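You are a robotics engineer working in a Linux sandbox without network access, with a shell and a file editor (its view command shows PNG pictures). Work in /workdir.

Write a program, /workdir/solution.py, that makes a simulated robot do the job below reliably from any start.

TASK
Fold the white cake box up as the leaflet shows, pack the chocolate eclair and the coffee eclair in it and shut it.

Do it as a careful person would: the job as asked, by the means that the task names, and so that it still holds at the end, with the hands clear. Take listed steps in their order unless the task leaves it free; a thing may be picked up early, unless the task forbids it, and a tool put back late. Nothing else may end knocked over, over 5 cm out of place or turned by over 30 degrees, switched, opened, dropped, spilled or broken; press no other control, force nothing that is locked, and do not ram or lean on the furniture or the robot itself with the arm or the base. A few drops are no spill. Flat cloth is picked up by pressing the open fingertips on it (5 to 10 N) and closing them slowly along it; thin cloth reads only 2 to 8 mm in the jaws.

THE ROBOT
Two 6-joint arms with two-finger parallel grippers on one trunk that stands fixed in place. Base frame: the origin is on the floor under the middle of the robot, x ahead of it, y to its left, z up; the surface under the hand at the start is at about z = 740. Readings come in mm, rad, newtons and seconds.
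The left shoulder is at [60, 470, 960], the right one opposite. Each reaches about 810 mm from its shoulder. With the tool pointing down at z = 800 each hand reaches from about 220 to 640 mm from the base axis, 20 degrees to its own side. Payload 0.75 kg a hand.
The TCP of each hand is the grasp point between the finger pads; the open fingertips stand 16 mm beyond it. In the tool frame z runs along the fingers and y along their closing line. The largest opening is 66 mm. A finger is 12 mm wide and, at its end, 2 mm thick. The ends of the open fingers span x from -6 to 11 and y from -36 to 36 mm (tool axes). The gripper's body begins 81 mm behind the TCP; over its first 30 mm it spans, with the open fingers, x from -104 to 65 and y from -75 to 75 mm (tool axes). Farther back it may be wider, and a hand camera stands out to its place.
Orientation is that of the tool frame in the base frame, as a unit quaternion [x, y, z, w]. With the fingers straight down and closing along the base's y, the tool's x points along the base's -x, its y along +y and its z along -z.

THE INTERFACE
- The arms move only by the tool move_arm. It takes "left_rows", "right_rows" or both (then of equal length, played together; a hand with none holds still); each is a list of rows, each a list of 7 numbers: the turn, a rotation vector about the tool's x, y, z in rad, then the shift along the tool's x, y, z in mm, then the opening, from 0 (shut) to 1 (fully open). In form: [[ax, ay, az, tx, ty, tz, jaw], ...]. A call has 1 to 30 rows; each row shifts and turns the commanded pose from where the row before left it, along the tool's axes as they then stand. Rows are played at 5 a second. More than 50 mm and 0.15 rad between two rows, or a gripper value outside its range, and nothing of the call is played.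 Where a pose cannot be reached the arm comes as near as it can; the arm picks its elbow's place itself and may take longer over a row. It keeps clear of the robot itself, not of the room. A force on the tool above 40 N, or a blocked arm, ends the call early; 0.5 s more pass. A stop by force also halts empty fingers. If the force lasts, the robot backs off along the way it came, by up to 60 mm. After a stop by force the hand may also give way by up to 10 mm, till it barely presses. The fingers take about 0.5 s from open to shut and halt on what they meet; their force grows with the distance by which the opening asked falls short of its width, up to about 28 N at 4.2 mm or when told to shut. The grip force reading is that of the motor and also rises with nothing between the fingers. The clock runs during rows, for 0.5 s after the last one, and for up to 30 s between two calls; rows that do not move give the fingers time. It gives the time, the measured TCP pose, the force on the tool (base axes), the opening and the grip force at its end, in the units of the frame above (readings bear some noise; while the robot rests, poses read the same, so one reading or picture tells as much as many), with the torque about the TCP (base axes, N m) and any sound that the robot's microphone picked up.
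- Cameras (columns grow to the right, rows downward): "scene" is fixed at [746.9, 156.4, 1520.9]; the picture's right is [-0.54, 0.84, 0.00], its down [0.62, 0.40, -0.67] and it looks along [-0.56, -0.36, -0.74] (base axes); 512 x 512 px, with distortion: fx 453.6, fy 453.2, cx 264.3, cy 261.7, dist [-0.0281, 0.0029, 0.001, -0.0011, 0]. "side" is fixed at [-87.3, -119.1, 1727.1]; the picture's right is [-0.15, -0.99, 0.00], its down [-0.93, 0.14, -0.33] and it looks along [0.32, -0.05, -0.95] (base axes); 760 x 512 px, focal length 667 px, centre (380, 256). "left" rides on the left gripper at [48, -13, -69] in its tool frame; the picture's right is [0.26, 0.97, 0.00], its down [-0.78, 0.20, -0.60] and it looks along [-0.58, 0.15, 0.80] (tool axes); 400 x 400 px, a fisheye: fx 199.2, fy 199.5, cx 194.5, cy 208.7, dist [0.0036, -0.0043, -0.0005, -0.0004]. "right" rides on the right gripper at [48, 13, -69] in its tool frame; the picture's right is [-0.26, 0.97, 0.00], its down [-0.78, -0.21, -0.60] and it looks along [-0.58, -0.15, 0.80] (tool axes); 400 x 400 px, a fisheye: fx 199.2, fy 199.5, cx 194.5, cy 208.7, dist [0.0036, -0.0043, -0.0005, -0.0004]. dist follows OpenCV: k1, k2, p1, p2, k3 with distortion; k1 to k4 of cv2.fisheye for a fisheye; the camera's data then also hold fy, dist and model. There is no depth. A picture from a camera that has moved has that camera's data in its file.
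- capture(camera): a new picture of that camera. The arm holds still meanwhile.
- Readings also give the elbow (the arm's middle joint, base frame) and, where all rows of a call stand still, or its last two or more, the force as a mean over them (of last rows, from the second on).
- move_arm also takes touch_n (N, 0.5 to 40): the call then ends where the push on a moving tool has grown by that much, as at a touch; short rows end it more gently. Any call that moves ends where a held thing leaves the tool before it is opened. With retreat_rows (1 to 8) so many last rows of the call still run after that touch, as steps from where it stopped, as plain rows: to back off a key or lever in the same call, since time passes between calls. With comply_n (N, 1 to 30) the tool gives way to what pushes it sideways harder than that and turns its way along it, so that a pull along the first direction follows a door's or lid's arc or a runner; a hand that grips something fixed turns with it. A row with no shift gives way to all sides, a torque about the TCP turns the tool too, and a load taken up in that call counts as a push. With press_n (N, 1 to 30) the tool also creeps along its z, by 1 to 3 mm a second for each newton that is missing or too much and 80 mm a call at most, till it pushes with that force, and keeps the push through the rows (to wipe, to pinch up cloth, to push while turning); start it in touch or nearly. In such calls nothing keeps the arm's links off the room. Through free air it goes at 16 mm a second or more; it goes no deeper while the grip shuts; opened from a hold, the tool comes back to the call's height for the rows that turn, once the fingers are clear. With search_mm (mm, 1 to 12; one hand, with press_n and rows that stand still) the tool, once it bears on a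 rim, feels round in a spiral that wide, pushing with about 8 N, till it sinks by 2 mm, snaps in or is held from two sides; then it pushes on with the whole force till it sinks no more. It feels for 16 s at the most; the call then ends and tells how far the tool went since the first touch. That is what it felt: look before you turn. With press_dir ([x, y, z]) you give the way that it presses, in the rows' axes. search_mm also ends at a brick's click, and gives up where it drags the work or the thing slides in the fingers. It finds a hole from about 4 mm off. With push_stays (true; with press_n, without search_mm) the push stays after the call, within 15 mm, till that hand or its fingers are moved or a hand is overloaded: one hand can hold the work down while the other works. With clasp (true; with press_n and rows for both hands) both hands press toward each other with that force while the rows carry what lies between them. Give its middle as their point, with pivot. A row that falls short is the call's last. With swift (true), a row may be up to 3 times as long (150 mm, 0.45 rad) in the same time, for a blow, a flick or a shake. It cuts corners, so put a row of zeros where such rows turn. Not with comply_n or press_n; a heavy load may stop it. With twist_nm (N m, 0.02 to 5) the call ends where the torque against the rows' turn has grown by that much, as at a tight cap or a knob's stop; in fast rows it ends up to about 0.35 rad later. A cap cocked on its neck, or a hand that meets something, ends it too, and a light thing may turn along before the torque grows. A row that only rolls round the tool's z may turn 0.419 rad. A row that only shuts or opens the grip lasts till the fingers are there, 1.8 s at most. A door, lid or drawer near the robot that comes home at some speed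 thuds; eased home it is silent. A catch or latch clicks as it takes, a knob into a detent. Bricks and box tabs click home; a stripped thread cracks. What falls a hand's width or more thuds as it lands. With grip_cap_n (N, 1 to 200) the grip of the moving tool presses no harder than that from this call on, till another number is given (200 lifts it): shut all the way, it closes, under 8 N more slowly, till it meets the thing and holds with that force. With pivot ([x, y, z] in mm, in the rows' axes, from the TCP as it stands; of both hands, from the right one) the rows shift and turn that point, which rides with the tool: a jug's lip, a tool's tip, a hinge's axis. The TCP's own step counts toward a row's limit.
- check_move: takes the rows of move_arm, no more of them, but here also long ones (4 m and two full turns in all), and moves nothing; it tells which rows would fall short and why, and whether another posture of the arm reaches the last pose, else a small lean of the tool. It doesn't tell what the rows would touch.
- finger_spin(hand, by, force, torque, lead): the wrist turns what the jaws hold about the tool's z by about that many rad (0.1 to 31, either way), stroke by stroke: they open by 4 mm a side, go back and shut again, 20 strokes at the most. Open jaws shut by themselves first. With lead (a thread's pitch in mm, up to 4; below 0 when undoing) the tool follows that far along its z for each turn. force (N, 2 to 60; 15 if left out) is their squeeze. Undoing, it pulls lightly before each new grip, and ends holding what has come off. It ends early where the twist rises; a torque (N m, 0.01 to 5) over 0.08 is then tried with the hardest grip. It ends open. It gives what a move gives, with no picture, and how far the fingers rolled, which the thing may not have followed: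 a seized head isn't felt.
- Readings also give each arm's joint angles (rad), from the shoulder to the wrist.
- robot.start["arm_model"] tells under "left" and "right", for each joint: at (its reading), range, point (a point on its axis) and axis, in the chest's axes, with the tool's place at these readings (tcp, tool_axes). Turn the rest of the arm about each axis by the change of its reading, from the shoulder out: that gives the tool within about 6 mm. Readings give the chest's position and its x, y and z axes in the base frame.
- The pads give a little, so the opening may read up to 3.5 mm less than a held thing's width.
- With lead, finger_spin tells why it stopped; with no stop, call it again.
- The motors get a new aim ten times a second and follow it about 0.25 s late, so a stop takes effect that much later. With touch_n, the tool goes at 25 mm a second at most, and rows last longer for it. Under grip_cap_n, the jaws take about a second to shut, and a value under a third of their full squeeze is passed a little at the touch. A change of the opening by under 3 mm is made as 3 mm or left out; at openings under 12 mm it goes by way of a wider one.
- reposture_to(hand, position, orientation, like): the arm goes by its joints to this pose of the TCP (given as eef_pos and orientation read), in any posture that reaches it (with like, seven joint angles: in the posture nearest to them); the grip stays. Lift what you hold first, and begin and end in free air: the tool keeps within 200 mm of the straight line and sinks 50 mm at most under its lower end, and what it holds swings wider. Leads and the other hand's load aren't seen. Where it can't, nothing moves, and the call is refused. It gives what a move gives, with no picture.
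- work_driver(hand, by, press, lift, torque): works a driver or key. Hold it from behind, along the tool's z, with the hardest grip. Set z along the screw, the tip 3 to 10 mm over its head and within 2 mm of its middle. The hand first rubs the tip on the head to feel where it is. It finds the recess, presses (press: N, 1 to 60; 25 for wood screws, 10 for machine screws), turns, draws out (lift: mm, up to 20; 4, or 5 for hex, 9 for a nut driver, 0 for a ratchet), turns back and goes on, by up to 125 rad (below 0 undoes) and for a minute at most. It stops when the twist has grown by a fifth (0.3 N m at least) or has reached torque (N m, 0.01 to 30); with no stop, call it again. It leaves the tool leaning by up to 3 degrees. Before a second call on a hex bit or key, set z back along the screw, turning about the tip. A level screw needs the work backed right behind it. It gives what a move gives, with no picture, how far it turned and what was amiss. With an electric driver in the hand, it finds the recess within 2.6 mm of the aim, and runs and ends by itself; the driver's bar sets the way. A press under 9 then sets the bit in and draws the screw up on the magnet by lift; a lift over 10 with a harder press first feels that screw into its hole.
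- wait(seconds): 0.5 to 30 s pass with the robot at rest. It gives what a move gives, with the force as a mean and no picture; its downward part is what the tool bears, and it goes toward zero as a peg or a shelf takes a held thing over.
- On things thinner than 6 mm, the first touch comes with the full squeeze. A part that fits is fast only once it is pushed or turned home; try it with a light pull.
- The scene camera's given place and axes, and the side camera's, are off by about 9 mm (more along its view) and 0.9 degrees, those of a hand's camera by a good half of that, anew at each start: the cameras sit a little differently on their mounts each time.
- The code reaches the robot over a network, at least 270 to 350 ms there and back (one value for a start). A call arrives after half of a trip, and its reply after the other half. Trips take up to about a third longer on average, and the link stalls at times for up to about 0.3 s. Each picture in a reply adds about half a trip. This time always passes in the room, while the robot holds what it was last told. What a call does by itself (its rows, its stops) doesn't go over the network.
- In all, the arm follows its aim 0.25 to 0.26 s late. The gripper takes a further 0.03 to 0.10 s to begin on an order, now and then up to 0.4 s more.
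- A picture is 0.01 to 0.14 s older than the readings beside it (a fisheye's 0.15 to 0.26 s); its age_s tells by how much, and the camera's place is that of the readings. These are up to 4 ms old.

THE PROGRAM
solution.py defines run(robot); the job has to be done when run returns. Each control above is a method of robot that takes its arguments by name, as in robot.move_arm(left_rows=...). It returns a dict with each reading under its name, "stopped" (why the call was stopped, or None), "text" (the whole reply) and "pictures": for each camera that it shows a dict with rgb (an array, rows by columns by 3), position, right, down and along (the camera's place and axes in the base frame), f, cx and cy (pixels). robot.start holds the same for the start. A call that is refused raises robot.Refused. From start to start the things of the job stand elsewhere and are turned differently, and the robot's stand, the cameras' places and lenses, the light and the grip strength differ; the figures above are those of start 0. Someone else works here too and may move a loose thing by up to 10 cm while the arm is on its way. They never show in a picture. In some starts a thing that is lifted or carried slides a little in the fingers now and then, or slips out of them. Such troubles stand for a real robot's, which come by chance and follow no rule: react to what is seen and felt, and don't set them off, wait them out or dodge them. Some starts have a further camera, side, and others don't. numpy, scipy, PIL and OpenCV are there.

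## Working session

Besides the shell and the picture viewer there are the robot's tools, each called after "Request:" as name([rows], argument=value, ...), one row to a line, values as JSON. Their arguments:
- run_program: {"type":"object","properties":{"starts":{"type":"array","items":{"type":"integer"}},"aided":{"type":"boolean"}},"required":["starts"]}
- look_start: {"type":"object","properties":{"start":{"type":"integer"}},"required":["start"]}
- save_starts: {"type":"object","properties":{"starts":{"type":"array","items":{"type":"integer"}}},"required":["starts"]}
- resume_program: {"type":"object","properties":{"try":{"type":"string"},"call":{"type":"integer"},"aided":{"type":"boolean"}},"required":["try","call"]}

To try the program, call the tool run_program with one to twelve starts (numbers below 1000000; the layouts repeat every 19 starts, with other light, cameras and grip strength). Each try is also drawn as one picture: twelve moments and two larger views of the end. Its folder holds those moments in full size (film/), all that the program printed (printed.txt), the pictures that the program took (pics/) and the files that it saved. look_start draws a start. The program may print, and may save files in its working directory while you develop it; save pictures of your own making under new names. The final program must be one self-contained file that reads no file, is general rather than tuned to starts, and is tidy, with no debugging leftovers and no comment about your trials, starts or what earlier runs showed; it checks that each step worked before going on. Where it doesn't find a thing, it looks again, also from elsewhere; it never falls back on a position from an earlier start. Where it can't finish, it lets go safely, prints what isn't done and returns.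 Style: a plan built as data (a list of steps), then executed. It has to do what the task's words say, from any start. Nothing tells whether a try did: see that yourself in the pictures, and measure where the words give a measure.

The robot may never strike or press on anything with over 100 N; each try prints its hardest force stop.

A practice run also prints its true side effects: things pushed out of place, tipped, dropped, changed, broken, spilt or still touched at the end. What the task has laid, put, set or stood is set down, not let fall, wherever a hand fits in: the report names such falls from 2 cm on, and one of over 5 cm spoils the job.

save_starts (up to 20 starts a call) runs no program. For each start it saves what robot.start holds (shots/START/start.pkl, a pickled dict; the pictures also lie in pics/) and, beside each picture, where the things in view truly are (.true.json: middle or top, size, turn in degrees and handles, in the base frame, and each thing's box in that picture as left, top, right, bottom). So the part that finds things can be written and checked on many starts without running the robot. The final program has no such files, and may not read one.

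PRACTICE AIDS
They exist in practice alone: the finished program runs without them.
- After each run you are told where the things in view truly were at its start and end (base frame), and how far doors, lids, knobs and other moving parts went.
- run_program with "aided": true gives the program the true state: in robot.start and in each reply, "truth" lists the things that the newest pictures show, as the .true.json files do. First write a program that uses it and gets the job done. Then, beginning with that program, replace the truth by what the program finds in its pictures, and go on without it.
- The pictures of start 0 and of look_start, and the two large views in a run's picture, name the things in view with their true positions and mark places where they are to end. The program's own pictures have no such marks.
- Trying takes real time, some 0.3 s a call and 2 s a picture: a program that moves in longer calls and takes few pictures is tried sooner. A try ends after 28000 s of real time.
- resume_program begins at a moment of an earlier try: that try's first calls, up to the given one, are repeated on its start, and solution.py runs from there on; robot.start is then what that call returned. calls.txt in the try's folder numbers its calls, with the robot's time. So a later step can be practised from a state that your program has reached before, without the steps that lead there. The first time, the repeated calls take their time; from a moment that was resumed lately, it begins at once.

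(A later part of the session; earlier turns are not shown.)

View /workdir/v/m1.png

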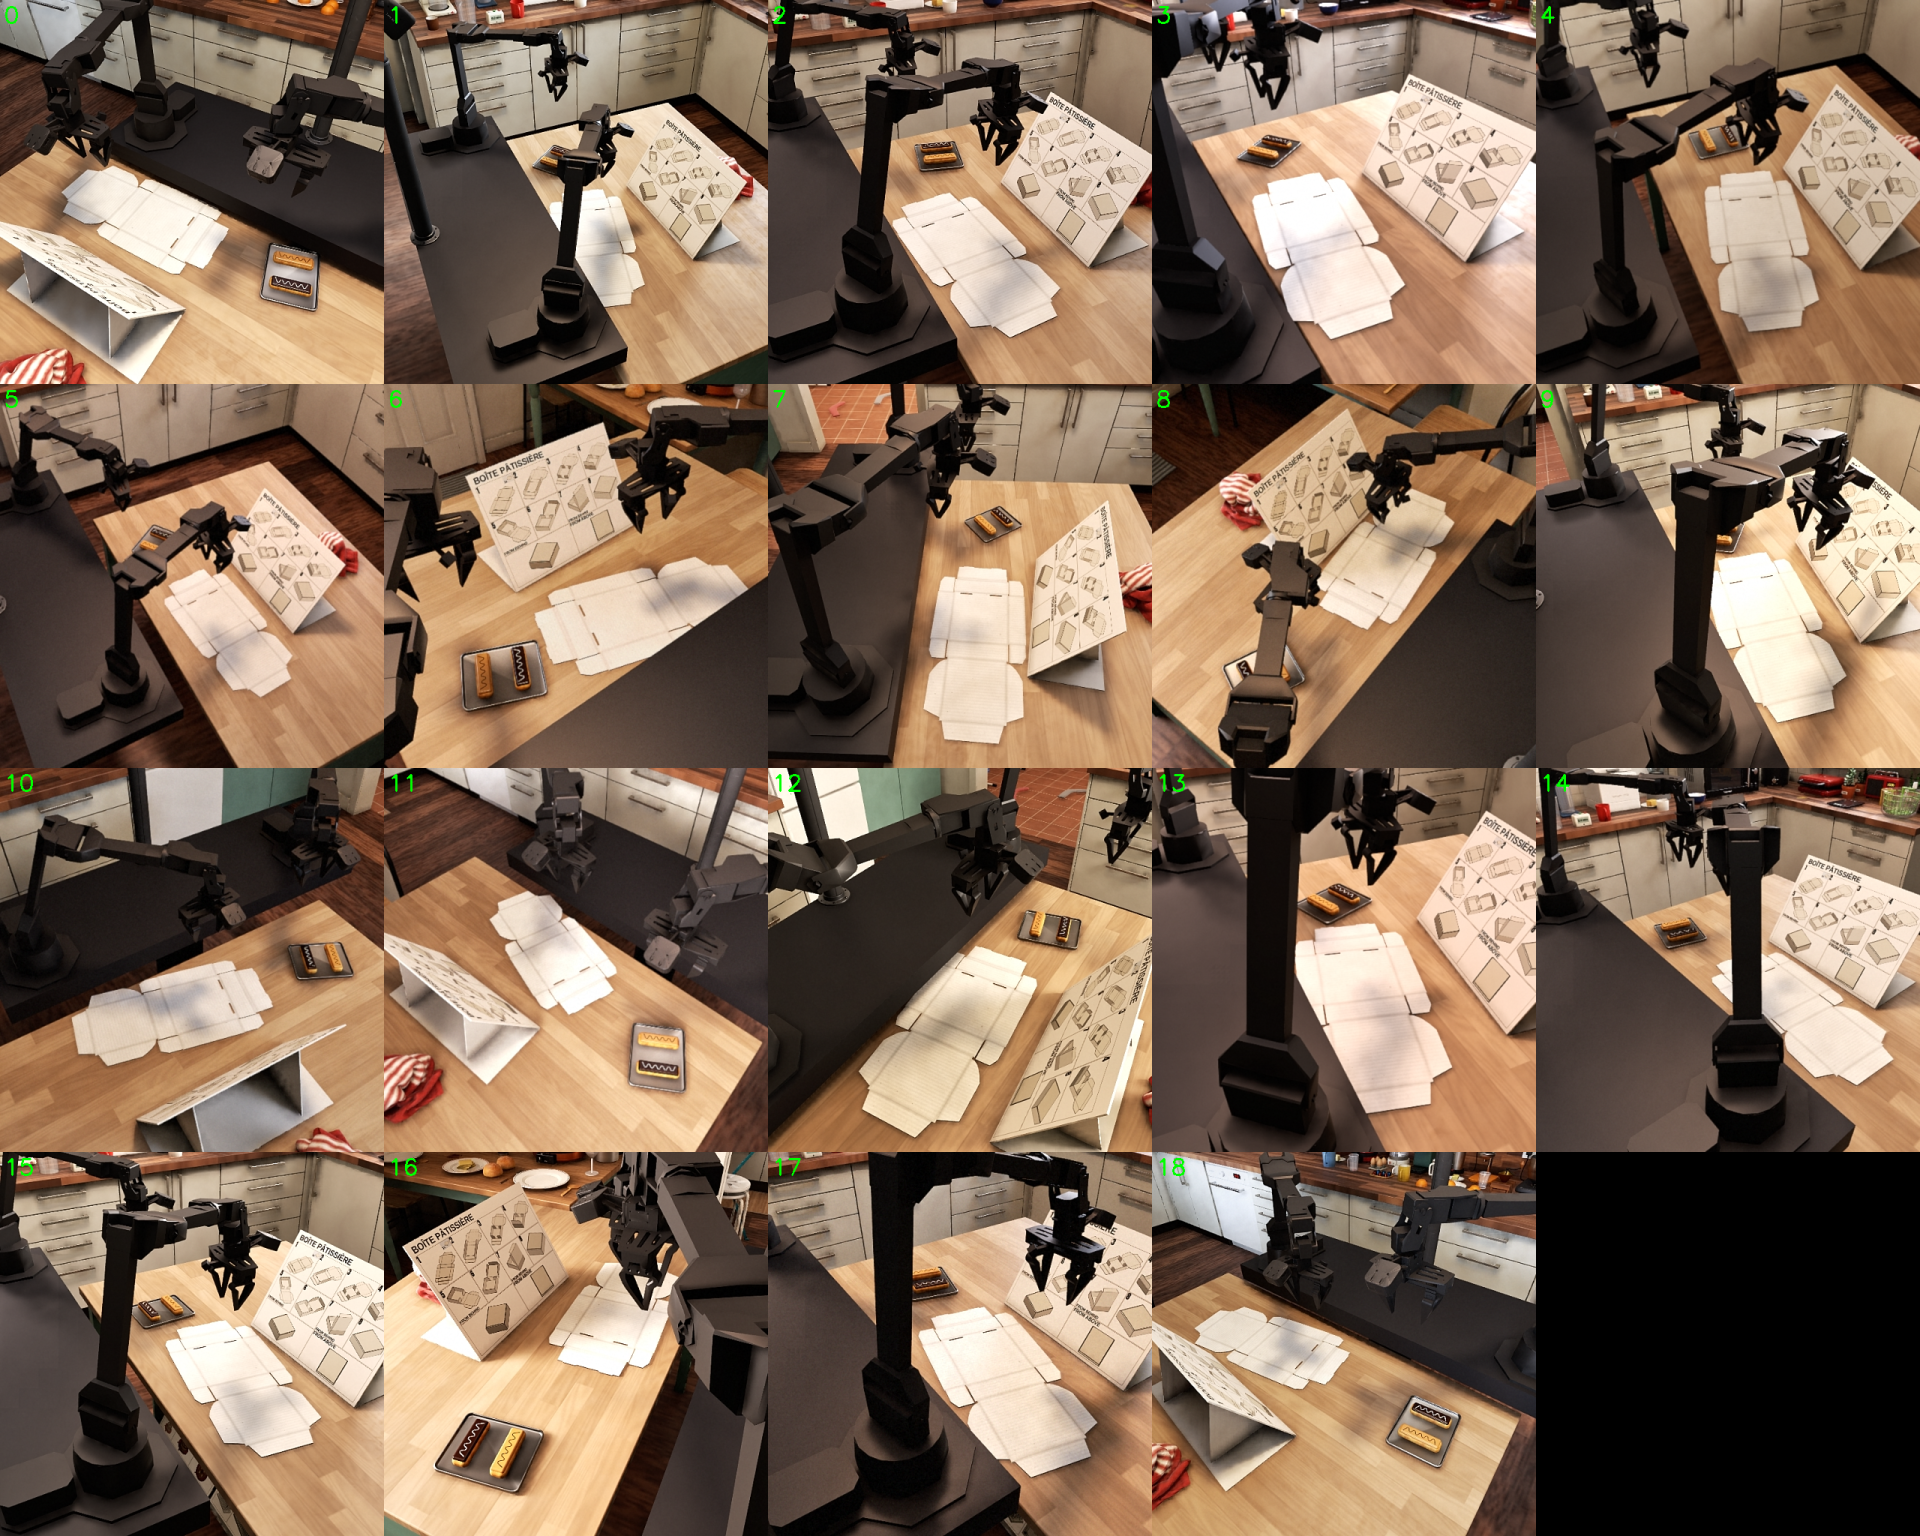

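View /workdir/v/m2.png

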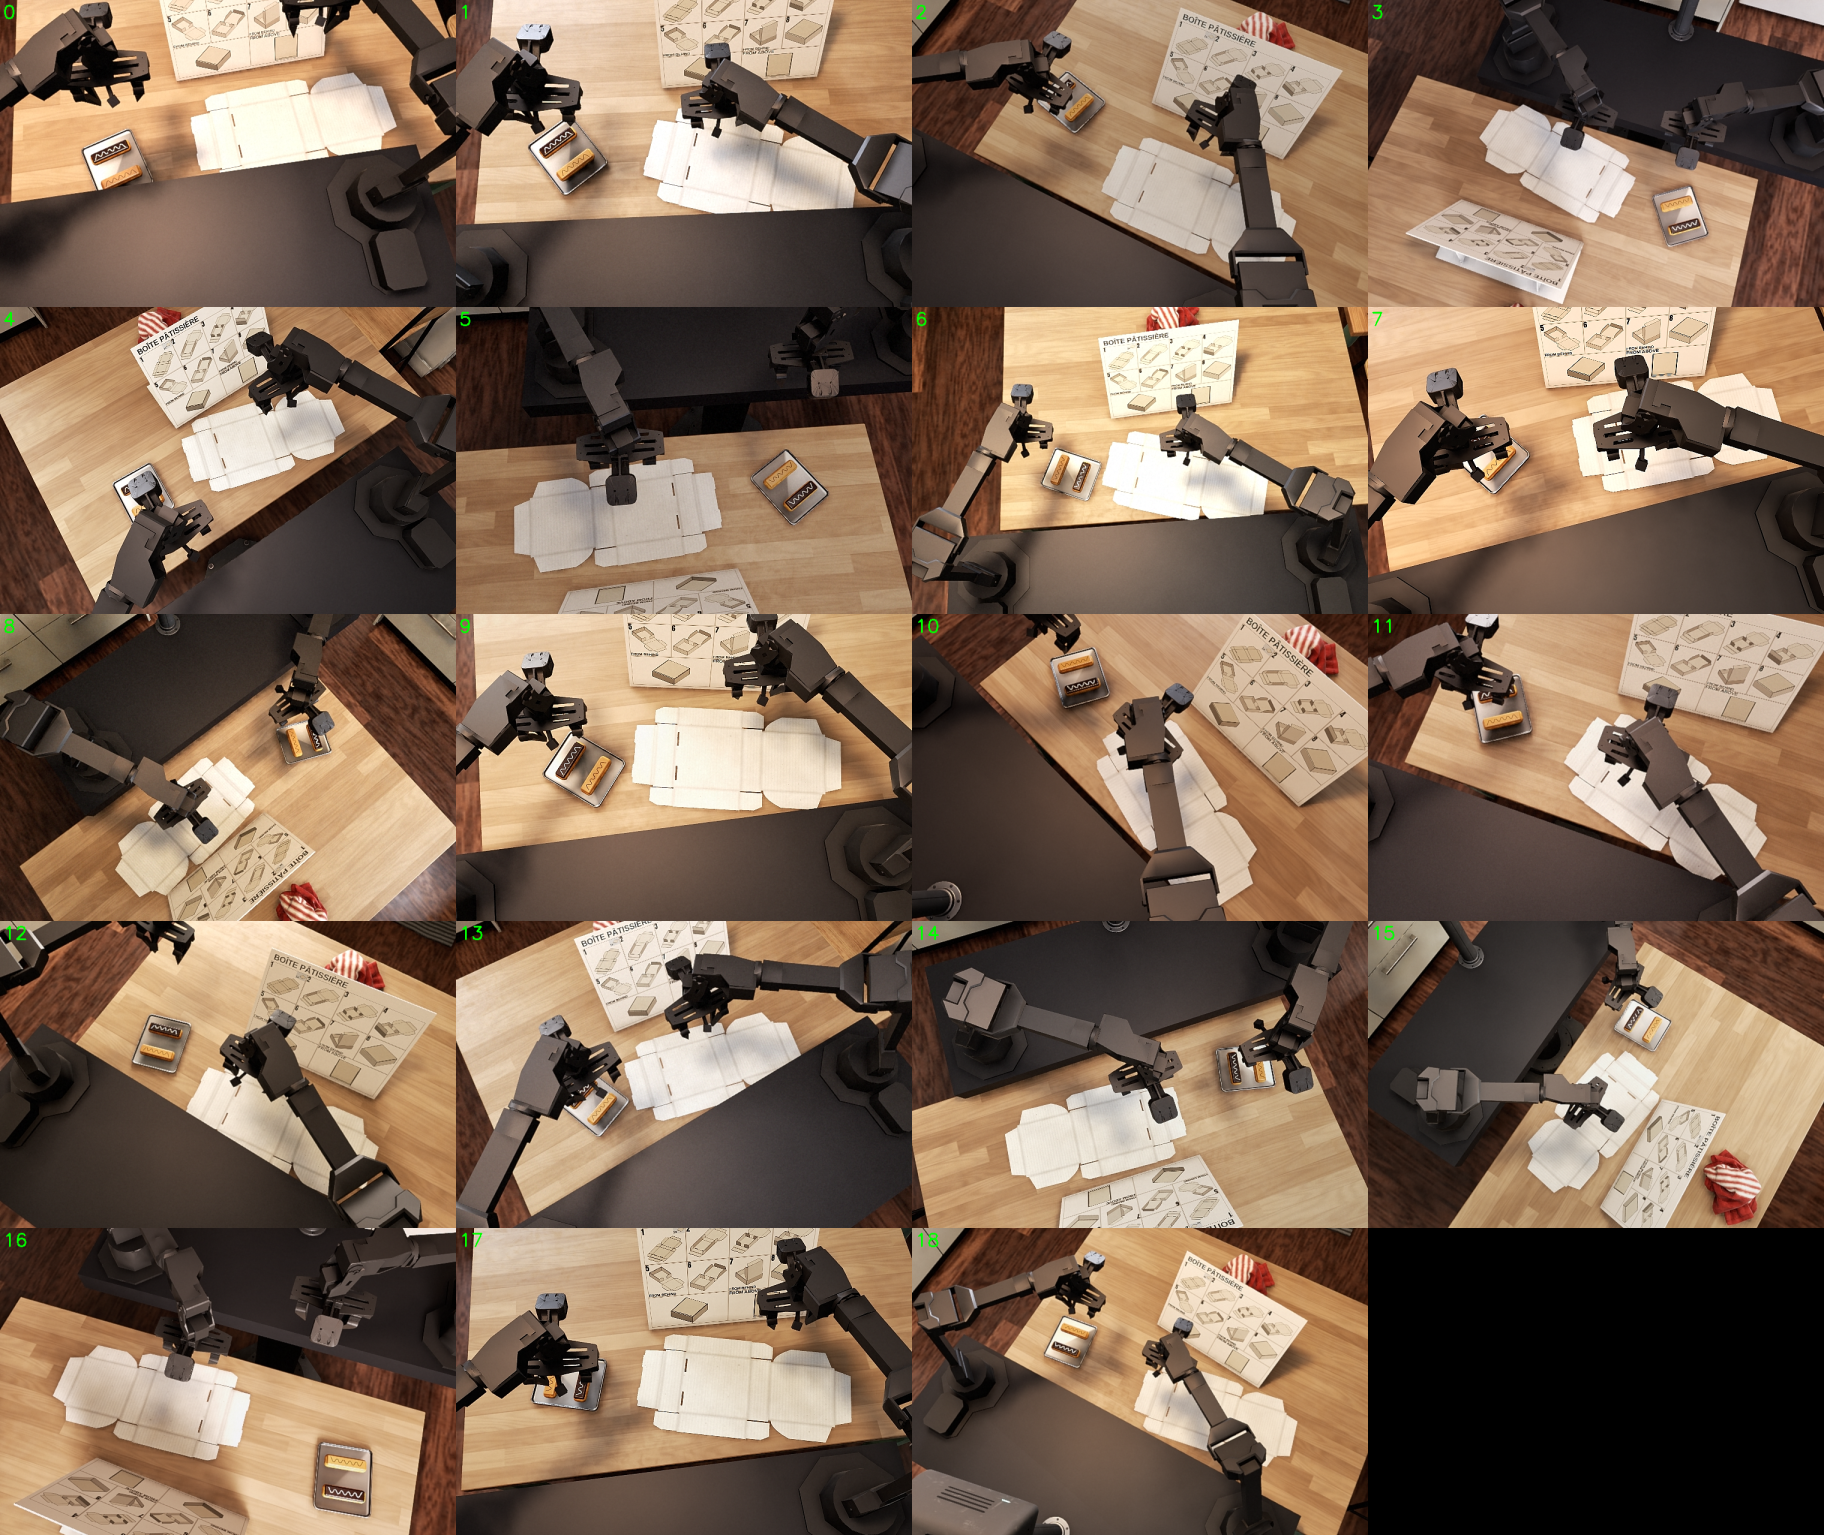

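```bash
cd /workdir; python3 - <<'E'
import cv2,numpy as np
a=cv2.imread('shots/12/pics/000_side.png')[30:310,400:745]
b=cv2.imread('shots/2/pics/000_side.png')[0:280,385:730]
im=np.vstack([b])
cv2.imwrite('v/l.png',cv2.resize(im,None,fx=4,fy=4,interpolation=cv2.INTER_LANCZOS4))
E
```

```text
(no output)
```

View /workdir/v/l.png

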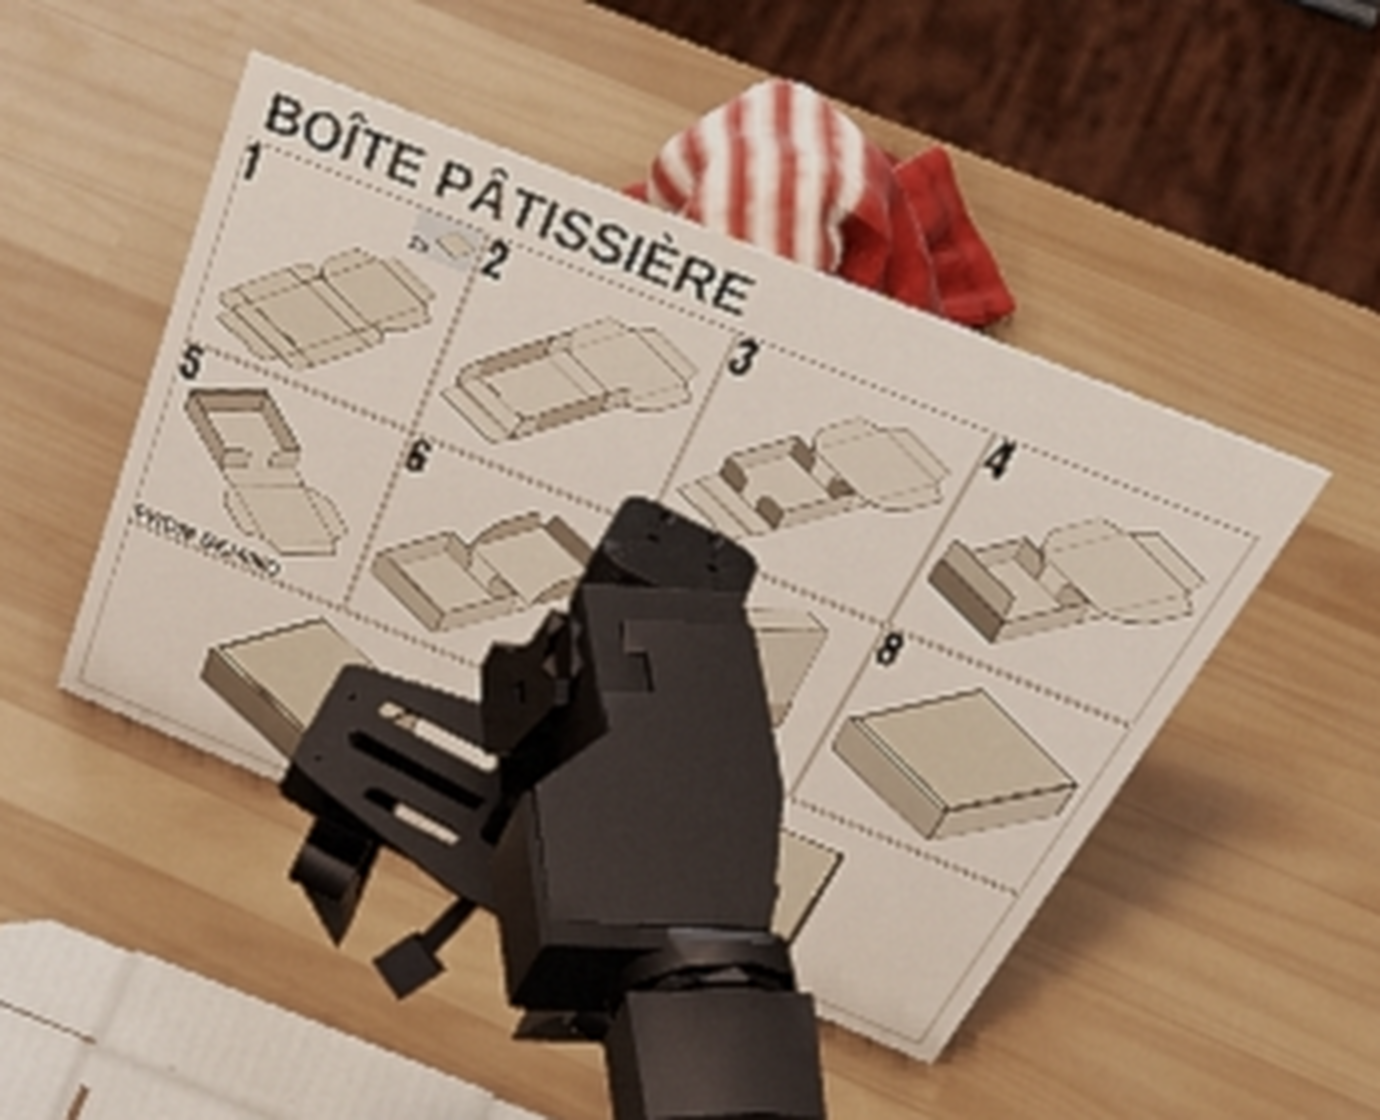

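```bash
cd /workdir; python3 - <<'E'
import json,glob,numpy as np,collections
acc=collections.defaultdict(lambda: collections.defaultdict(list))
ex={}
for s in range(19):
    things={}
    for f in glob.glob(f'shots/{s}/pics/*.true.json'):
        for t in json.load(open(f))['things']: things[t['name']]=t
    b=things['white cake box']; c=np.array(b['centre'])
    # refine yaw
    pts=[np.array(things[n]['centre'])-c for n in things if n.endswith('box lid')]
    a=np.radians(b['yaw']+180)
    if pts: a=np.arctan2(pts[0][0],-pts[0][1])
    R=np.array([[np.cos(a),np.sin(a),0],[-np.sin(a),np.cos(a),0],[0,0,1]])
    for n,t in things.items():
        ex[n]=t
        for k in ['centre','pivot','top']:
            if k in t: acc[n][k].append(R@(np.array(t[k])-c))
        if 'handles' in t: acc[n]['h'].append(R@(np.array(t['handles'][0])-c))
        if 'axis' in t: acc[n]['axis'].append(R@np.array(t['axis']))
    if 'cake box leaflet' in things:
        l=things['cake box leaflet']; print(s,round(np.degrees(a),1),c[:2],'leaflet in box',(R@(np.array(l['centre'])-c)).round(),round(l['yaw']+90-np.degrees(a)))
for n,d in acc.items():
    print(n,len(list(d.values())[0]),{k:np.mean(v,0).round(1).tolist() for k,v in d.items()},ex[n].get('shut_open'))
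E
```

```text
0 3.2 [ 302. -275.] leaflet in box [284.  -3. 132.] 0
1 -15.4 [317. -82.] leaflet in box [320.  28. 132.] 17
2 3.2 [ 349. -236.] leaflet in box [323. -49. 132.] -2
4 -15.8 [ 461. -240.] leaflet in box [272.  25. 132.] 17
7 357.0 [ 360. -211.] leaflet in box [248.  22. 132.] -367
8 7.0 [ 379. -308.] leaflet in box [234. -71. 132.] -6
9 -10.6 [ 343. -146.] leaflet in box [280.   8. 132.] 1
12 7.0 [284. -47.] leaflet in box [286. -80. 132.] -2
14 355.0 [ 400. -194.] leaflet in box [246.   7. 132.] -357
17 -13.3 [ 385. -240.] leaflet in box [272.   3. 132.] 12
18 10.0 [ 349. -184.] leaflet in box [285. -14. 132.] -16
white cake box 19 {'centre': [0.0, 0.0, 0.0]} None
chocolate eclair 19 {'centre': [9.6, 388.6, 15.0]} None
white cake box inside 19 {'top': [0.0, -1.8, 2.0]} None
coffee eclair 19 {'centre': [-19.0, 375.4, 15.0]} None
white cake box left back ear 19 {'centre': [105.9, -110.8, 0.0], 'pivot': [106.7, -83.4, 0.0], 'h': [96.1, -131.9, 0.0], 'axis': [-1.0, 0.0, 0.0]} [90.0, 0.0]
cake box leaflet 11 {'centre': [277.3, -11.3, 132.0]} None
white cake box left side 19 {'centre': [106.2, -0.3, 0.0], 'pivot': [81.5, -0.1, 0.0], 'axis': [-0.0, -1.0, 0.0]} [90.0, 0.0]
white cake box back wall 19 {'centre': [0.0, -111.4, 0.0], 'pivot': [0.0, -86.6, 0.0], 'axis': [-1.0, 0.0, 0.0]} [90.0, 0.0]
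white cake box left lid wing 7 {'centre': [95.9, -220.6, 0.0], 'pivot': [77.1, -217.4, 0.0], 'h': [110.1, -232.0, 0.0], 'axis': [0.0, -1.0, 0.0]} [90.0, 0.0]
white cake box lid 13 {'centre': [-0.0, -217.2, 0.0], 'pivot': [-0.2, -135.5, 0.0], 'axis': [-1.0, 0.0, 0.0]} [90.0, 0.0]
small baking tray 16 {'centre': [-2.7, 378.0, 4.0]} None
white cake box right back ear 19 {'centre': [-106.1, -110.5, 0.0], 'pivot': [-106.8, -83.1, 0.0], 'h': [-101.8, -131.7, 0.0], 'axis': [-1.0, 0.0, 0.0]} [90.0, 0.0]
white cake box left front ear 16 {'centre': [106.2, 112.3, 0.0], 'pivot': [107.1, 83.1, 0.0], 'h': [96.2, 135.0, 0.0], 'axis': [1.0, -0.0, 0.0]} [90.0, 0.0]
white cake box inner wall 16 {'centre': [0.2, 166.5, 0.0], 'pivot': [0.2, 142.3, 0.0], 'h': [0.3, 182.6, 0.0], 'axis': [1.0, -0.0, 0.0]} [90.0, 0.0]
white cake box right side 17 {'centre': [-106.1, 0.1, 0.0], 'pivot': [-81.5, -0.1, 0.0], 'axis': [0.0, 1.0, 0.0]} [90.0, 0.0]
white cake box front wall 18 {'centre': [0.2, 111.3, 0.0], 'pivot': [0.1, 86.6, 0.0], 'axis': [1.0, -0.0, 0.0]} [90.0, 0.0]
white cake box wall top 16 {'centre': [0.3, 139.1, 0.0], 'pivot': [0.0, 135.6, 0.0], 'axis': [1.0, -0.0, 0.0]} [90.0, 0.0]
white cake box right front ear 15 {'centre': [-105.8, 112.6, 0.0], 'pivot': [-106.4, 83.4, 0.0], 'h': [-101.5, 135.2, 0.0], 'axis': [1.0, -0.0, 0.0]} [90.0, 0.0]
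white cake box right lid wing 6 {'centre': [-96.2, -220.3, 0.0], 'pivot': [-77.3, -217.3, 0.0], 'h': [-110.4, -231.6, 0.0], 'axis': [0.0, 1.0, 0.0]} [90.0, 0.0]
white cake box lid flap 1 {'centre': [0.4, -318.5, 0.0], 'pivot': [-0.0, -299.1, 0.0], 'h': [0.5, -331.8, 0.0], 'axis': [-1.0, 0.0, 0.0]} [90.0, 0.0]
```

```bash
mkdir -p /workdir/dev; cd /workdir
cat > solution.py <<'E'
import numpy as np, time
from scipy.spatial.transform import Rotation as Ro
def show(r):
    print({k:v for k,v in r.items() if k not in('pictures','text','truth') and (k.startswith('right') or not k.startswith('left'))}, list(r.get('pictures',{})), len(r.get('truth',[]) or []))
def run(robot):
    print([a for a in dir(robot) if not a.startswith('_')])
    print(robot.start.get('truth'))
    r=robot.move_arm(right_rows=[[0,0,0,0,0,0,1]]*3); print(r['text']); show(r)
    r=robot.move_arm(right_rows=[[0,0,0,0,0,0,1]]*3); show(r)
    r=robot.move_arm(right_rows=[[0,0,0,20,0,0,1]]*3); show(r)
    r=robot.move_arm(right_rows=[[0,0,0,0,0,0,1]]*3); show(r)
    r=robot.move_arm(right_rows=[[0,0,0,0,0,0,1]]*3); show(r)
    r=robot.move_arm(right_rows=[[0,0,0,0,0,20,1]]*3); show(r)
    r=robot.move_arm(right_rows=[[0,0,0,0,0,0,1]]*3); show(r)
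    r=robot.move_arm(right_rows=[[0,0,0,0,0,-20,1]]*3); show(r)
    r=robot.move_arm(right_rows=[[0,0,0,0,0,0,1]]*3); show(r)
    r=robot.move_arm(right_rows=[[0,0,0.4,0,45,0,1]]+[[0,0,0,0,0,0,1]]*3) if 0 else None
    r=robot.move_arm(right_rows=[[0,0,0.145,0,45,0,1]]*4+[[0,0,0,0,0,0,1]]*3); show(r)
    r=robot.check_move(right_rows=[[0,0,0,0,0,600,1]]); print(r)
    r=robot.capture(camera='right'); show(r); print(r['text'])
    r=robot.wait(seconds=1); show(r); print(r['text'])
E
```

```text
(no output)
```

Request:
run_program(starts=[0], aided=true)

```text
start 0: the program ran to its end; ended at 18 s after 13 calls; force stops 0; side effects: none; picture: runs/002_start0/film.png
truly, at the start (base frame, mm): white cake box middle [302.0, -275.0, 741.0], turned -177.0 degrees; chocolate eclair middle [295.0, 131.0, 756.0], turned -162.0 degrees; white cake box inside top [302.0, -277.0, 743.0], turned -177.0 degrees; coffee eclair middle [222.0, 108.0, 756.0], turned -162.0 degrees; white cake box left back ear middle [414.0, -380.0, 741.0], turned to 0.0 degrees (shut 90.0, open 0.0); cake box leaflet middle [586.0, -262.0, 873.0], turned -87.0 degrees; white cake box left side middle [408.0, -270.0, 741.0], turned to 0.0 degrees (shut 90.0, open 0.0); white cake box back wall middle [308.0, -387.0, 741.0], turned to -0.0 degrees (shut 90.0, open 0.0); white cake box left lid wing middle [410.0, -490.0, 741.0], turned to 0.0 degrees (shut 90.0, open 0.0); white cake box lid middle [314.0, -492.0, 741.0], turned to 0.0 degrees (shut 90.0, open 0.0); small baking tray middle [258.0, 120.0, 745.0], turned -162.0 degrees; white cake box right back ear middle [202.0, -392.0, 741.0], turned to 0.0 degrees (shut 90.0, open 0.0); white cake box left front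 ear middle [402.0, -157.0, 741.0], turned to -0.0 degrees (shut 90.0, open 0.0); white cake box inner wall middle [293.0, -109.0, 741.0], turned to 0.0 degrees (shut 90.0, open 0.0); white cake box right side middle [196.0, -281.0, 741.0], turned to 0.0 degrees (shut 90.0, open 0.0); white cake box front wall middle [296.0, -164.0, 741.0], turned to -0.0 degrees (shut 90.0, open 0.0)
truly, at the end (base frame, mm): white cake box middle [302.0, -275.0, 741.0], turned -177.0 degrees; chocolate eclair middle [295.0, 131.0, 756.0], turned -162.0 degrees; white cake box inside top [302.0, -277.0, 743.0], turned -177.0 degrees; coffee eclair middle [222.0, 108.0, 756.0], turned -162.0 degrees; white cake box left front ear middle [402.0, -157.0, 741.0], turned to -0.0 degrees (shut 90.0, open 0.0); white cake box front wall middle [296.0, -164.0, 741.0], turned to -0.0 degrees (shut 90.0, open 0.0); cake box leaflet middle [586.0, -262.0, 873.0], turned -87.0 degrees; white cake box left side middle [408.0, -270.0, 741.0], turned to 0.0 degrees (shut 90.0, open 0.0); white cake box wall top middle [294.0, -136.0, 741.0], turned to -0.0 degrees (shut 90.0, open 0.0); white cake box inner wall middle [293.0, -109.0, 741.0], turned to 0.0 degrees (shut 90.0, open 0.0); small baking tray middle [258.0, 120.0, 745.0], turned -162.0 degrees; white cake box right front ear middle [190.0, -169.0, 741.0], turned to -0.0 degrees (shut 90.0, open 0.0); white cake box left back ear middle [414.0, -380.0, 741.0], turned to 0.0 degrees (shut 90.0, open 0.0); white cake box right side middle [196.0, -281.0, 741.0], turned to 0.0 degrees (shut 90.0, open 0.0); white cake box back wall middle [308.0, -387.0, 741.0], turned to -0.0 degrees (shut 90.0, open 0.0); white cake box right back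 ear middle [202.0, -392.0, 741.0], turned to 0.0 degrees (shut 90.0, open 0.0)
truly, parts that move: white cake box left back ear turns from 90 (shut) to 0 (open) degrees: 0 at the start, 0 to 0 on the way, 0 at the end; white cake box left side turns from 90 (shut) to 0 (open) degrees: 0 at the start, 0 to 0 on the way, 0 at the end; white cake box back wall turns from 90 (shut) to 0 (open) degrees: -0 at the start, -0 to -0 on the way, -0 at the end; white cake box left lid wing turns from 90 (shut) to 0 (open) degrees: 0 at the start, 0 to 0 on the way, 0 at the end; white cake box lid turns from 90 (shut) to 0 (open) degrees: 0 at the start, 0 to 0 on the way, 0 at the end; white cake box right back ear turns from 90 (shut) to 0 (open) degrees: 0 at the start, 0 to 0 on the way, 0 at the end; white cake box left front ear turns from 90 (shut) to 0 (open) degrees: -0 at the start, -0 to -0 on the way, -0 at the end; white cake box inner wall turns from 90 (shut) to 0 (open) degrees: 0 at the start, 0 to 0 on the way, 0 at the end
foot_top_z': [740.0, 750.0]}, {'name': 'white cake box right front ear', 'centre': [190.0, -169.0, 741.0], 'handles': [[193.0, -146.0, 741.0]], 'moves': 'turns', 'axis': [1.0, 0.05, 0.0], 'pivot': [191.0, -198.0, 741.0], 'now': -0.0, 'shut_open': [90.0, 0.0]}, {'name': 'white cake box left back ear', 'centre': [414.0, -380.0, 741.0], 'handles': [[405.0, -402.0, 741.0]], 'moves': 'turns', 'axis': [-1.0, -0.05, 0.0], 'pivot': [413.0, -353.0, 741.0], 'now': 0.0, 'shut_open': [90.0, 0.0]}, {'name': 'white cake box right side', 'centre': [196.0, -281.0, 741.0], 'moves': 'turns', 'axis': [-0.05, 1.0, 0.0], 'pivot': [221.0, -280.0, 741.0], 'now': 0.0, 'shut_open': [90.0, 0.0]}, {'name': 'white cake box back wall', 'centre': [308.0, -387.0, 741.0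], 'moves': 'turns', 'axis': [-1.0, -0.05, 0.0], 'pivot': [307.0, -362.0, 741.0], 'now': -0.0, 'shut_open': [90.0, 0.0]}, {'name': 'white cake box right back ear', 'centre': [202.0, -392.0, 741.0], 'handles': [[208.0, -412.0, 741.0]], 'moves': 'turns', 'axis': [-1.0, -0.05, 0.0], 'pivot': [200.0, -364.0, 741.0], 'now': 0.0, 'shut_open': [90.0, 0.0]}], 'pictures': {}}
{'stopped': None, 'taken': ''} ['right'] 16
taken
{'stopped': None, 'time_s': 17.6, 'right_eef_pos': [377.0, -189.3, 1024.4], 'right_orientation': [0.284, 0.959, -0.006, -0.002], 'right_wrist_force': [-7.8, -7.1, -3.4], 'right_mean force': [-8.37, -7.86, -4.61], 'right_ft_torque': [0.27, -0.11, 0.04], 'right_grip_width': 66.0, 'right_finger_force': 0.1, 'right_joint angles': [0.726, 0.229, 0.0, 1.391, -0.003, 1.534, 1.302], 'right_elbow': [153.8, -386.0, 1239.0], 'chest position': [-0.0, 0.2, 960.0], 'chest axes': [[1.0, 0.0, 0.0], [0.0, 1.0, 0.0], [0.0, 0.0, 1.0]]} [] 16
time_s: 17.6
left_eef_pos: [285.0, 41.1, 1059.0]
left_orientation: [0.003, 1.0, 0.006, -0.003]
left_wrist_force: [1.5, -3.1, 1.3]
left_mean force: [1.86, -3.28, 1.91]
left_ft_torque: [0.11, 0.09, -0.02]
left_grip_width: 66.0
left_finger_force: 0.2
left_joint angles: [1.087, 0.49, 0.0, 0.871, 0.0, 1.794, 1.082]
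left_elbow: [149.9, 298.1, 1197.1]
right_eef_pos: [377.0, -189.3, 1024.4]
right_orientation: [0.284, 0.959, -0.006, -0.002]
right_wrist_force: [-7.8, -7.1, -3.4]
right_mean force: [-8.37, -7.86, -4.61]
right_ft_torque: [0.27, -0.11, 0.04]
right_grip_width: 66.0
right_finger_force: 0.1
right_joint angles: [0.726, 0.229, 0.0, 1.391, -0.003, 1.534, 1.302]
right_elbow: [153.8, -386.0, 1239.0]
chest position: [-0.0, 0.2, 960.0]
chest axes: [[1.0, 0.0, 0.0], [0.0, 1.0, 0.0], [0.0, 0.0, 1.0]]
```

```bash
cd /workdir; ls -R runs | head -50; cat runs/002_start0/calls.txt | cut -c1-200; cut -c1-560 runs/002_start0/printed.txt | grep -v '^left\|^right\|^chest'
```

```text
runs:
002_start0

runs/002_start0:
calls.txt
film
film.png
pics
printed.txt
solution.py

runs/002_start0/film:
00_0s.png
01_0s.png
02_6s.png
03_6s.png
04_6s.png
05_11s.png
06_11s.png
07_18s.png
08_18s.png
09_18s.png
10_18s.png
11_18s.png

runs/002_start0/pics:
000_left.json
000_left.png
000_right.json
000_right.png
000_scene.json
000_scene.png
000_side.json
000_side.png
014_right.json
014_right.png
1 1.3 s move_arm
2 2.7 s move_arm
3 4.2 s move_arm
4 5.6 s move_arm
5 7.0 s move_arm
6 8.4 s move_arm
7 9.9 s move_arm
8 11.3 s move_arm
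9 12.8 s move_arm
10 15.0 s move_arm
11 15.4 s check_move
12 15.7 s capture
13 17.6 s wait
['Refused', 'start']
[{'name': 'white cake box', 'centre': [302.0, -275.0, 741.0], 'size': [163.0, 173.0, 3.0], 'yaw': -177.0, 'tilt': 0, 'foot_top_z': [740.0, 743.0]}, {'name': 'chocolate eclair', 'centre': [295.0, 131.0, 756.0], 'size': [32.0, 105.0, 24.0], 'yaw': -162.0, 'tilt': 0, 'foot_top_z': [744.0, 767.0]}, {'name': 'white cake box inside', 'top': [302.0, -277.0, 743.0], 'size': [136.0, 136.0], 'yaw': -177.0}, {'name': 'coffee eclair', 'centre': [222.0, 108.0, 756.0], 'size': [32.0, 105.0, 24.0], 'yaw': -162.0, 'tilt': 0, 'foot_top_z': [744.0, 767.0]}, {'name': 'whit
time_s: 1.3
{'stopped': None, 'time_s': 1.3, 'right_eef_pos': [401.4, -360.2, 1024.3], 'right_orientation': [0.0, 1.0, -0.003, -0.006], 'right_wrist_force': [-0.1, 0.5, -0.9], 'right_mean force': [0.27, 0.31, -0.51], 'right_ft_torque': [-0.04, -0.17, 0.02], 'right_grip_width': 66.0, 'right_finger_force': 0.0, 'right_joint angles': [0.312, 0.012, 0.0, 1.676, -0.002, 1.468, 0.312], 'right_elbow': [120.1, -451.0, 1258.9], "right joints allow a turn about the tool's z of": [2.618, -3.316], 'chest position': [-0.0, 0.2, 960.0], 'chest axes': [[1.0, 0.0, 0.0], [0.0, 1.0, 
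{'stopped': None, 'time_s': 2.7, 'right_eef_pos': [401.4, -360.2, 1024.3], 'right_orientation': [0.0, 1.0, -0.003, -0.006], 'right_wrist_force': [0.6, 0.9, -0.7], 'right_mean force': [0.21, 0.5, -0.48], 'right_ft_torque': [-0.1, -0.15, 0.02], 'right_grip_width': 66.0, 'right_finger_force': 0.1, 'right_joint angles': [0.312, 0.012, 0.0, 1.676, -0.002, 1.468, 0.312], 'right_elbow': [120.1, -451.0, 1258.9], "right joints allow a turn about the tool's z of": [2.618, -3.316], 'chest position': [-0.0, 0.2, 960.0], 'chest axes': [[1.0, 0.0, 0.0], [0.0, 1.0, 0.0
{'stopped': None, 'time_s': 4.2, 'right_eef_pos': [344.4, -361.8, 1023.8], 'right_orientation': [0.0, 1.0, -0.003, -0.008], 'right_wrist_force': [10.1, 3.9, 4.5], 'right_ft_torque': [-0.23, 0.24, -0.02], 'right_grip_width': 66.0, 'right_finger_force': 0.2, 'right_joint angles': [0.365, -0.161, 0.0, 1.873, -0.002, 1.449, 0.363], 'right_elbow': [69.9, -466.0, 1265.8], "right joints allow a turn about the tool's z of": [2.618, -3.316], 'chest position': [-0.0, 0.2, 960.0], 'chest axes': [[1.0, 0.0, 0.0], [0.0, 1.0, 0.0], [0.0, 0.0, 1.0]]} [] 16
{'stopped': None, 'time_s': 5.6, 'right_eef_pos': [343.2, -361.8, 1023.3], 'right_orientation': [0.0, 1.0, -0.004, -0.009], 'right_wrist_force': [10.0, 3.6, 2.9], 'right_mean force': [10.39, 3.25, 3.42], 'right_ft_torque': [-0.17, 0.23, 0.01], 'right_grip_width': 66.0, 'right_finger_force': 0.0, 'right_joint angles': [0.367, -0.162, 0.0, 1.876, -0.002, 1.449, 0.367], 'right_elbow': [69.2, -465.9, 1266.0], "right joints allow a turn about the tool's z of": [2.618, -3.316], 'chest position': [-0.0, 0.2, 960.0], 'chest axes': [[1.0, 0.0, 0.0], [0.0, 1.0, 0.
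{'stopped': None, 'time_s': 7.0, 'right_eef_pos': [343.0, -361.8, 1023.2], 'right_orientation': [0.0, 1.0, -0.004, -0.009], 'right_wrist_force': [8.8, 3.3, 2.4], 'right_mean force': [9.76, 3.26, 2.96], 'right_ft_torque': [-0.17, 0.19, 0.03], 'right_grip_width': 66.0, 'right_finger_force': 0.1, 'right_joint angles': [0.367, -0.164, 0.0, 1.878, -0.002, 1.449, 0.367], 'right_elbow': [69.2, -465.9, 1266.0], "right joints allow a turn about the tool's z of": [2.618, -3.316], 'chest position': [-0.0, 0.2, 960.0], 'chest axes': [[1.0, 0.0, 0.0], [0.0, 1.0, 0.0]
{'stopped': None, 'time_s': 8.4, 'right_eef_pos': [342.2, -361.4, 969.4], 'right_orientation': [0.0, 1.0, -0.001, -0.001], 'right_wrist_force': [1.5, 0.6, 5.2], 'right_ft_torque': [-0.19, 0.16, 0.08], 'right_grip_width': 66.0, 'right_finger_force': 0.1, 'right_joint angles': [0.368, -0.134, 0.0, 2.032, -0.002, 1.246, 0.368], 'right_elbow': [78.1, -462.8, 1265.1], "right joints allow a turn about the tool's z of": [2.618, -3.316], 'chest position': [-0.0, 0.2, 960.0], 'chest axes': [[1.0, 0.0, 0.0], [0.0, 1.0, 0.0], [0.0, 0.0, 1.0]]} [] 16
{'stopped': None, 'time_s': 9.9, 'right_eef_pos': [341.8, -361.1, 968.6], 'right_orientation': [0.0, 1.0, -0.001, -0.001], 'right_wrist_force': [1.1, -0.6, 5.3], 'right_mean force': [1.02, -0.31, 4.83], 'right_ft_torque': [-0.15, 0.2, 0.0], 'right_grip_width': 66.0, 'right_finger_force': 0.1, 'right_joint angles': [0.37, -0.134, 0.0, 2.033, -0.002, 1.246, 0.37], 'right_elbow': [78.1, -462.8, 1265.1], "right joints allow a turn about the tool's z of": [2.618, -3.316], 'chest position': [-0.0, 0.2, 960.0], 'chest axes': [[1.0, 0.0, 0.0], [0.0, 1.0, 0.0], [
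{'stopped': None, 'time_s': 11.3, 'right_eef_pos': [340.7, -361.2, 1017.9], 'right_orientation': [0.0, 1.0, -0.005, -0.013], 'right_wrist_force': [1.7, 0.4, -5.8], 'right_ft_torque': [0.04, -0.26, 0.03], 'right_grip_width': 66.0, 'right_finger_force': 0.0, 'right_joint angles': [0.37, -0.161, 0.0, 1.894, 0.0, 1.438, 0.37], 'right_elbow': [70.1, -466.0, 1266.0], "right joints allow a turn about the tool's z of": [2.618, -3.316], 'chest position': [-0.0, 0.2, 960.0], 'chest axes': [[1.0, 0.0, 0.0], [0.0, 1.0, 0.0], [0.0, 0.0, 1.0]]} [] 16
{'stopped': None, 'time_s': 12.8, 'right_eef_pos': [340.4, -361.2, 1019.3], 'right_orientation': [0.0, 1.0, -0.005, -0.012], 'right_wrist_force': [2.3, -0.3, -5.2], 'right_mean force': [2.02, 0.29, -5.83], 'right_ft_torque': [0.02, -0.3, 0.05], 'right_grip_width': 66.0, 'right_finger_force': 0.0, 'right_joint angles': [0.37, -0.164, 0.0, 1.892, 0.0, 1.442, 0.37], 'right_elbow': [69.0, -466.0, 1266.2], "right joints allow a turn about the tool's z of": [2.618, -3.316], 'chest position': [-0.0, 0.2, 960.0], 'chest axes': [[1.0, 0.0, 0.0], [0.0, 1.0, 0.0], 
{'stopped': None, 'time_s': 15.0, 'right_eef_pos': [376.8, -189.5, 1024.1], 'right_orientation': [0.284, 0.959, -0.006, -0.002], 'right_wrist_force': [-10.1, -8.6, -5.2], 'right_mean force': [-8.65, -7.55, -4.94], 'right_ft_torque': [0.28, -0.17, 0.03], 'right_grip_width': 66.0, 'right_finger_force': 0.0, 'right_joint angles': [0.726, 0.229, 0.0, 1.393, -0.003, 1.534, 1.302], 'right_elbow': [153.8, -386.0, 1239.0], "right joints allow a turn about the tool's z of": [1.745, -4.363], 'chest position': [-0.0, 0.2, 960.0], 'chest axes': [[1.0, 0.0, 0.0], [0.
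{'stopped': None, 'text': 'right hand would fall short: row 1 (row 1: joint 2 at its end (1 is at the shoulder); short by 107.0 mm and 0.0 rad; no clear posture reaches the last pose from here)', 'right hand would fall short': 'row 1 (row 1: joint 2 at its end (1 is at the shoulder); short by 107.0 mm and 0.0 rad; no clear posture reaches the last pose from here)', 'truth': [{'name': 'white cake box', 'centre': [302.0, -275.0, 741.0], 'size': [163.0, 173.0, 3.0], 'yaw': -177.0, 'tilt': 0, 'foot_top_z': [740.0, 743.0]}, {'name': 'chocolate eclair', 'centr
{'stopped': None, 'taken': ''} ['right'] 16
taken
{'stopped': None, 'time_s': 17.6, 'right_eef_pos': [377.0, -189.3, 1024.4], 'right_orientation': [0.284, 0.959, -0.006, -0.002], 'right_wrist_force': [-7.8, -7.1, -3.4], 'right_mean force': [-8.37, -7.86, -4.61], 'right_ft_torque': [0.27, -0.11, 0.04], 'right_grip_width': 66.0, 'right_finger_force': 0.1, 'right_joint angles': [0.726, 0.229, 0.0, 1.391, -0.003, 1.534, 1.302], 'right_elbow': [153.8, -386.0, 1239.0], 'chest position': [-0.0, 0.2, 960.0], 'chest axes': [[1.0, 0.0, 0.0], [0.0, 1.0, 0.0], [0.0, 0.0, 1.0]]} [] 16
time_s: 17.6
```

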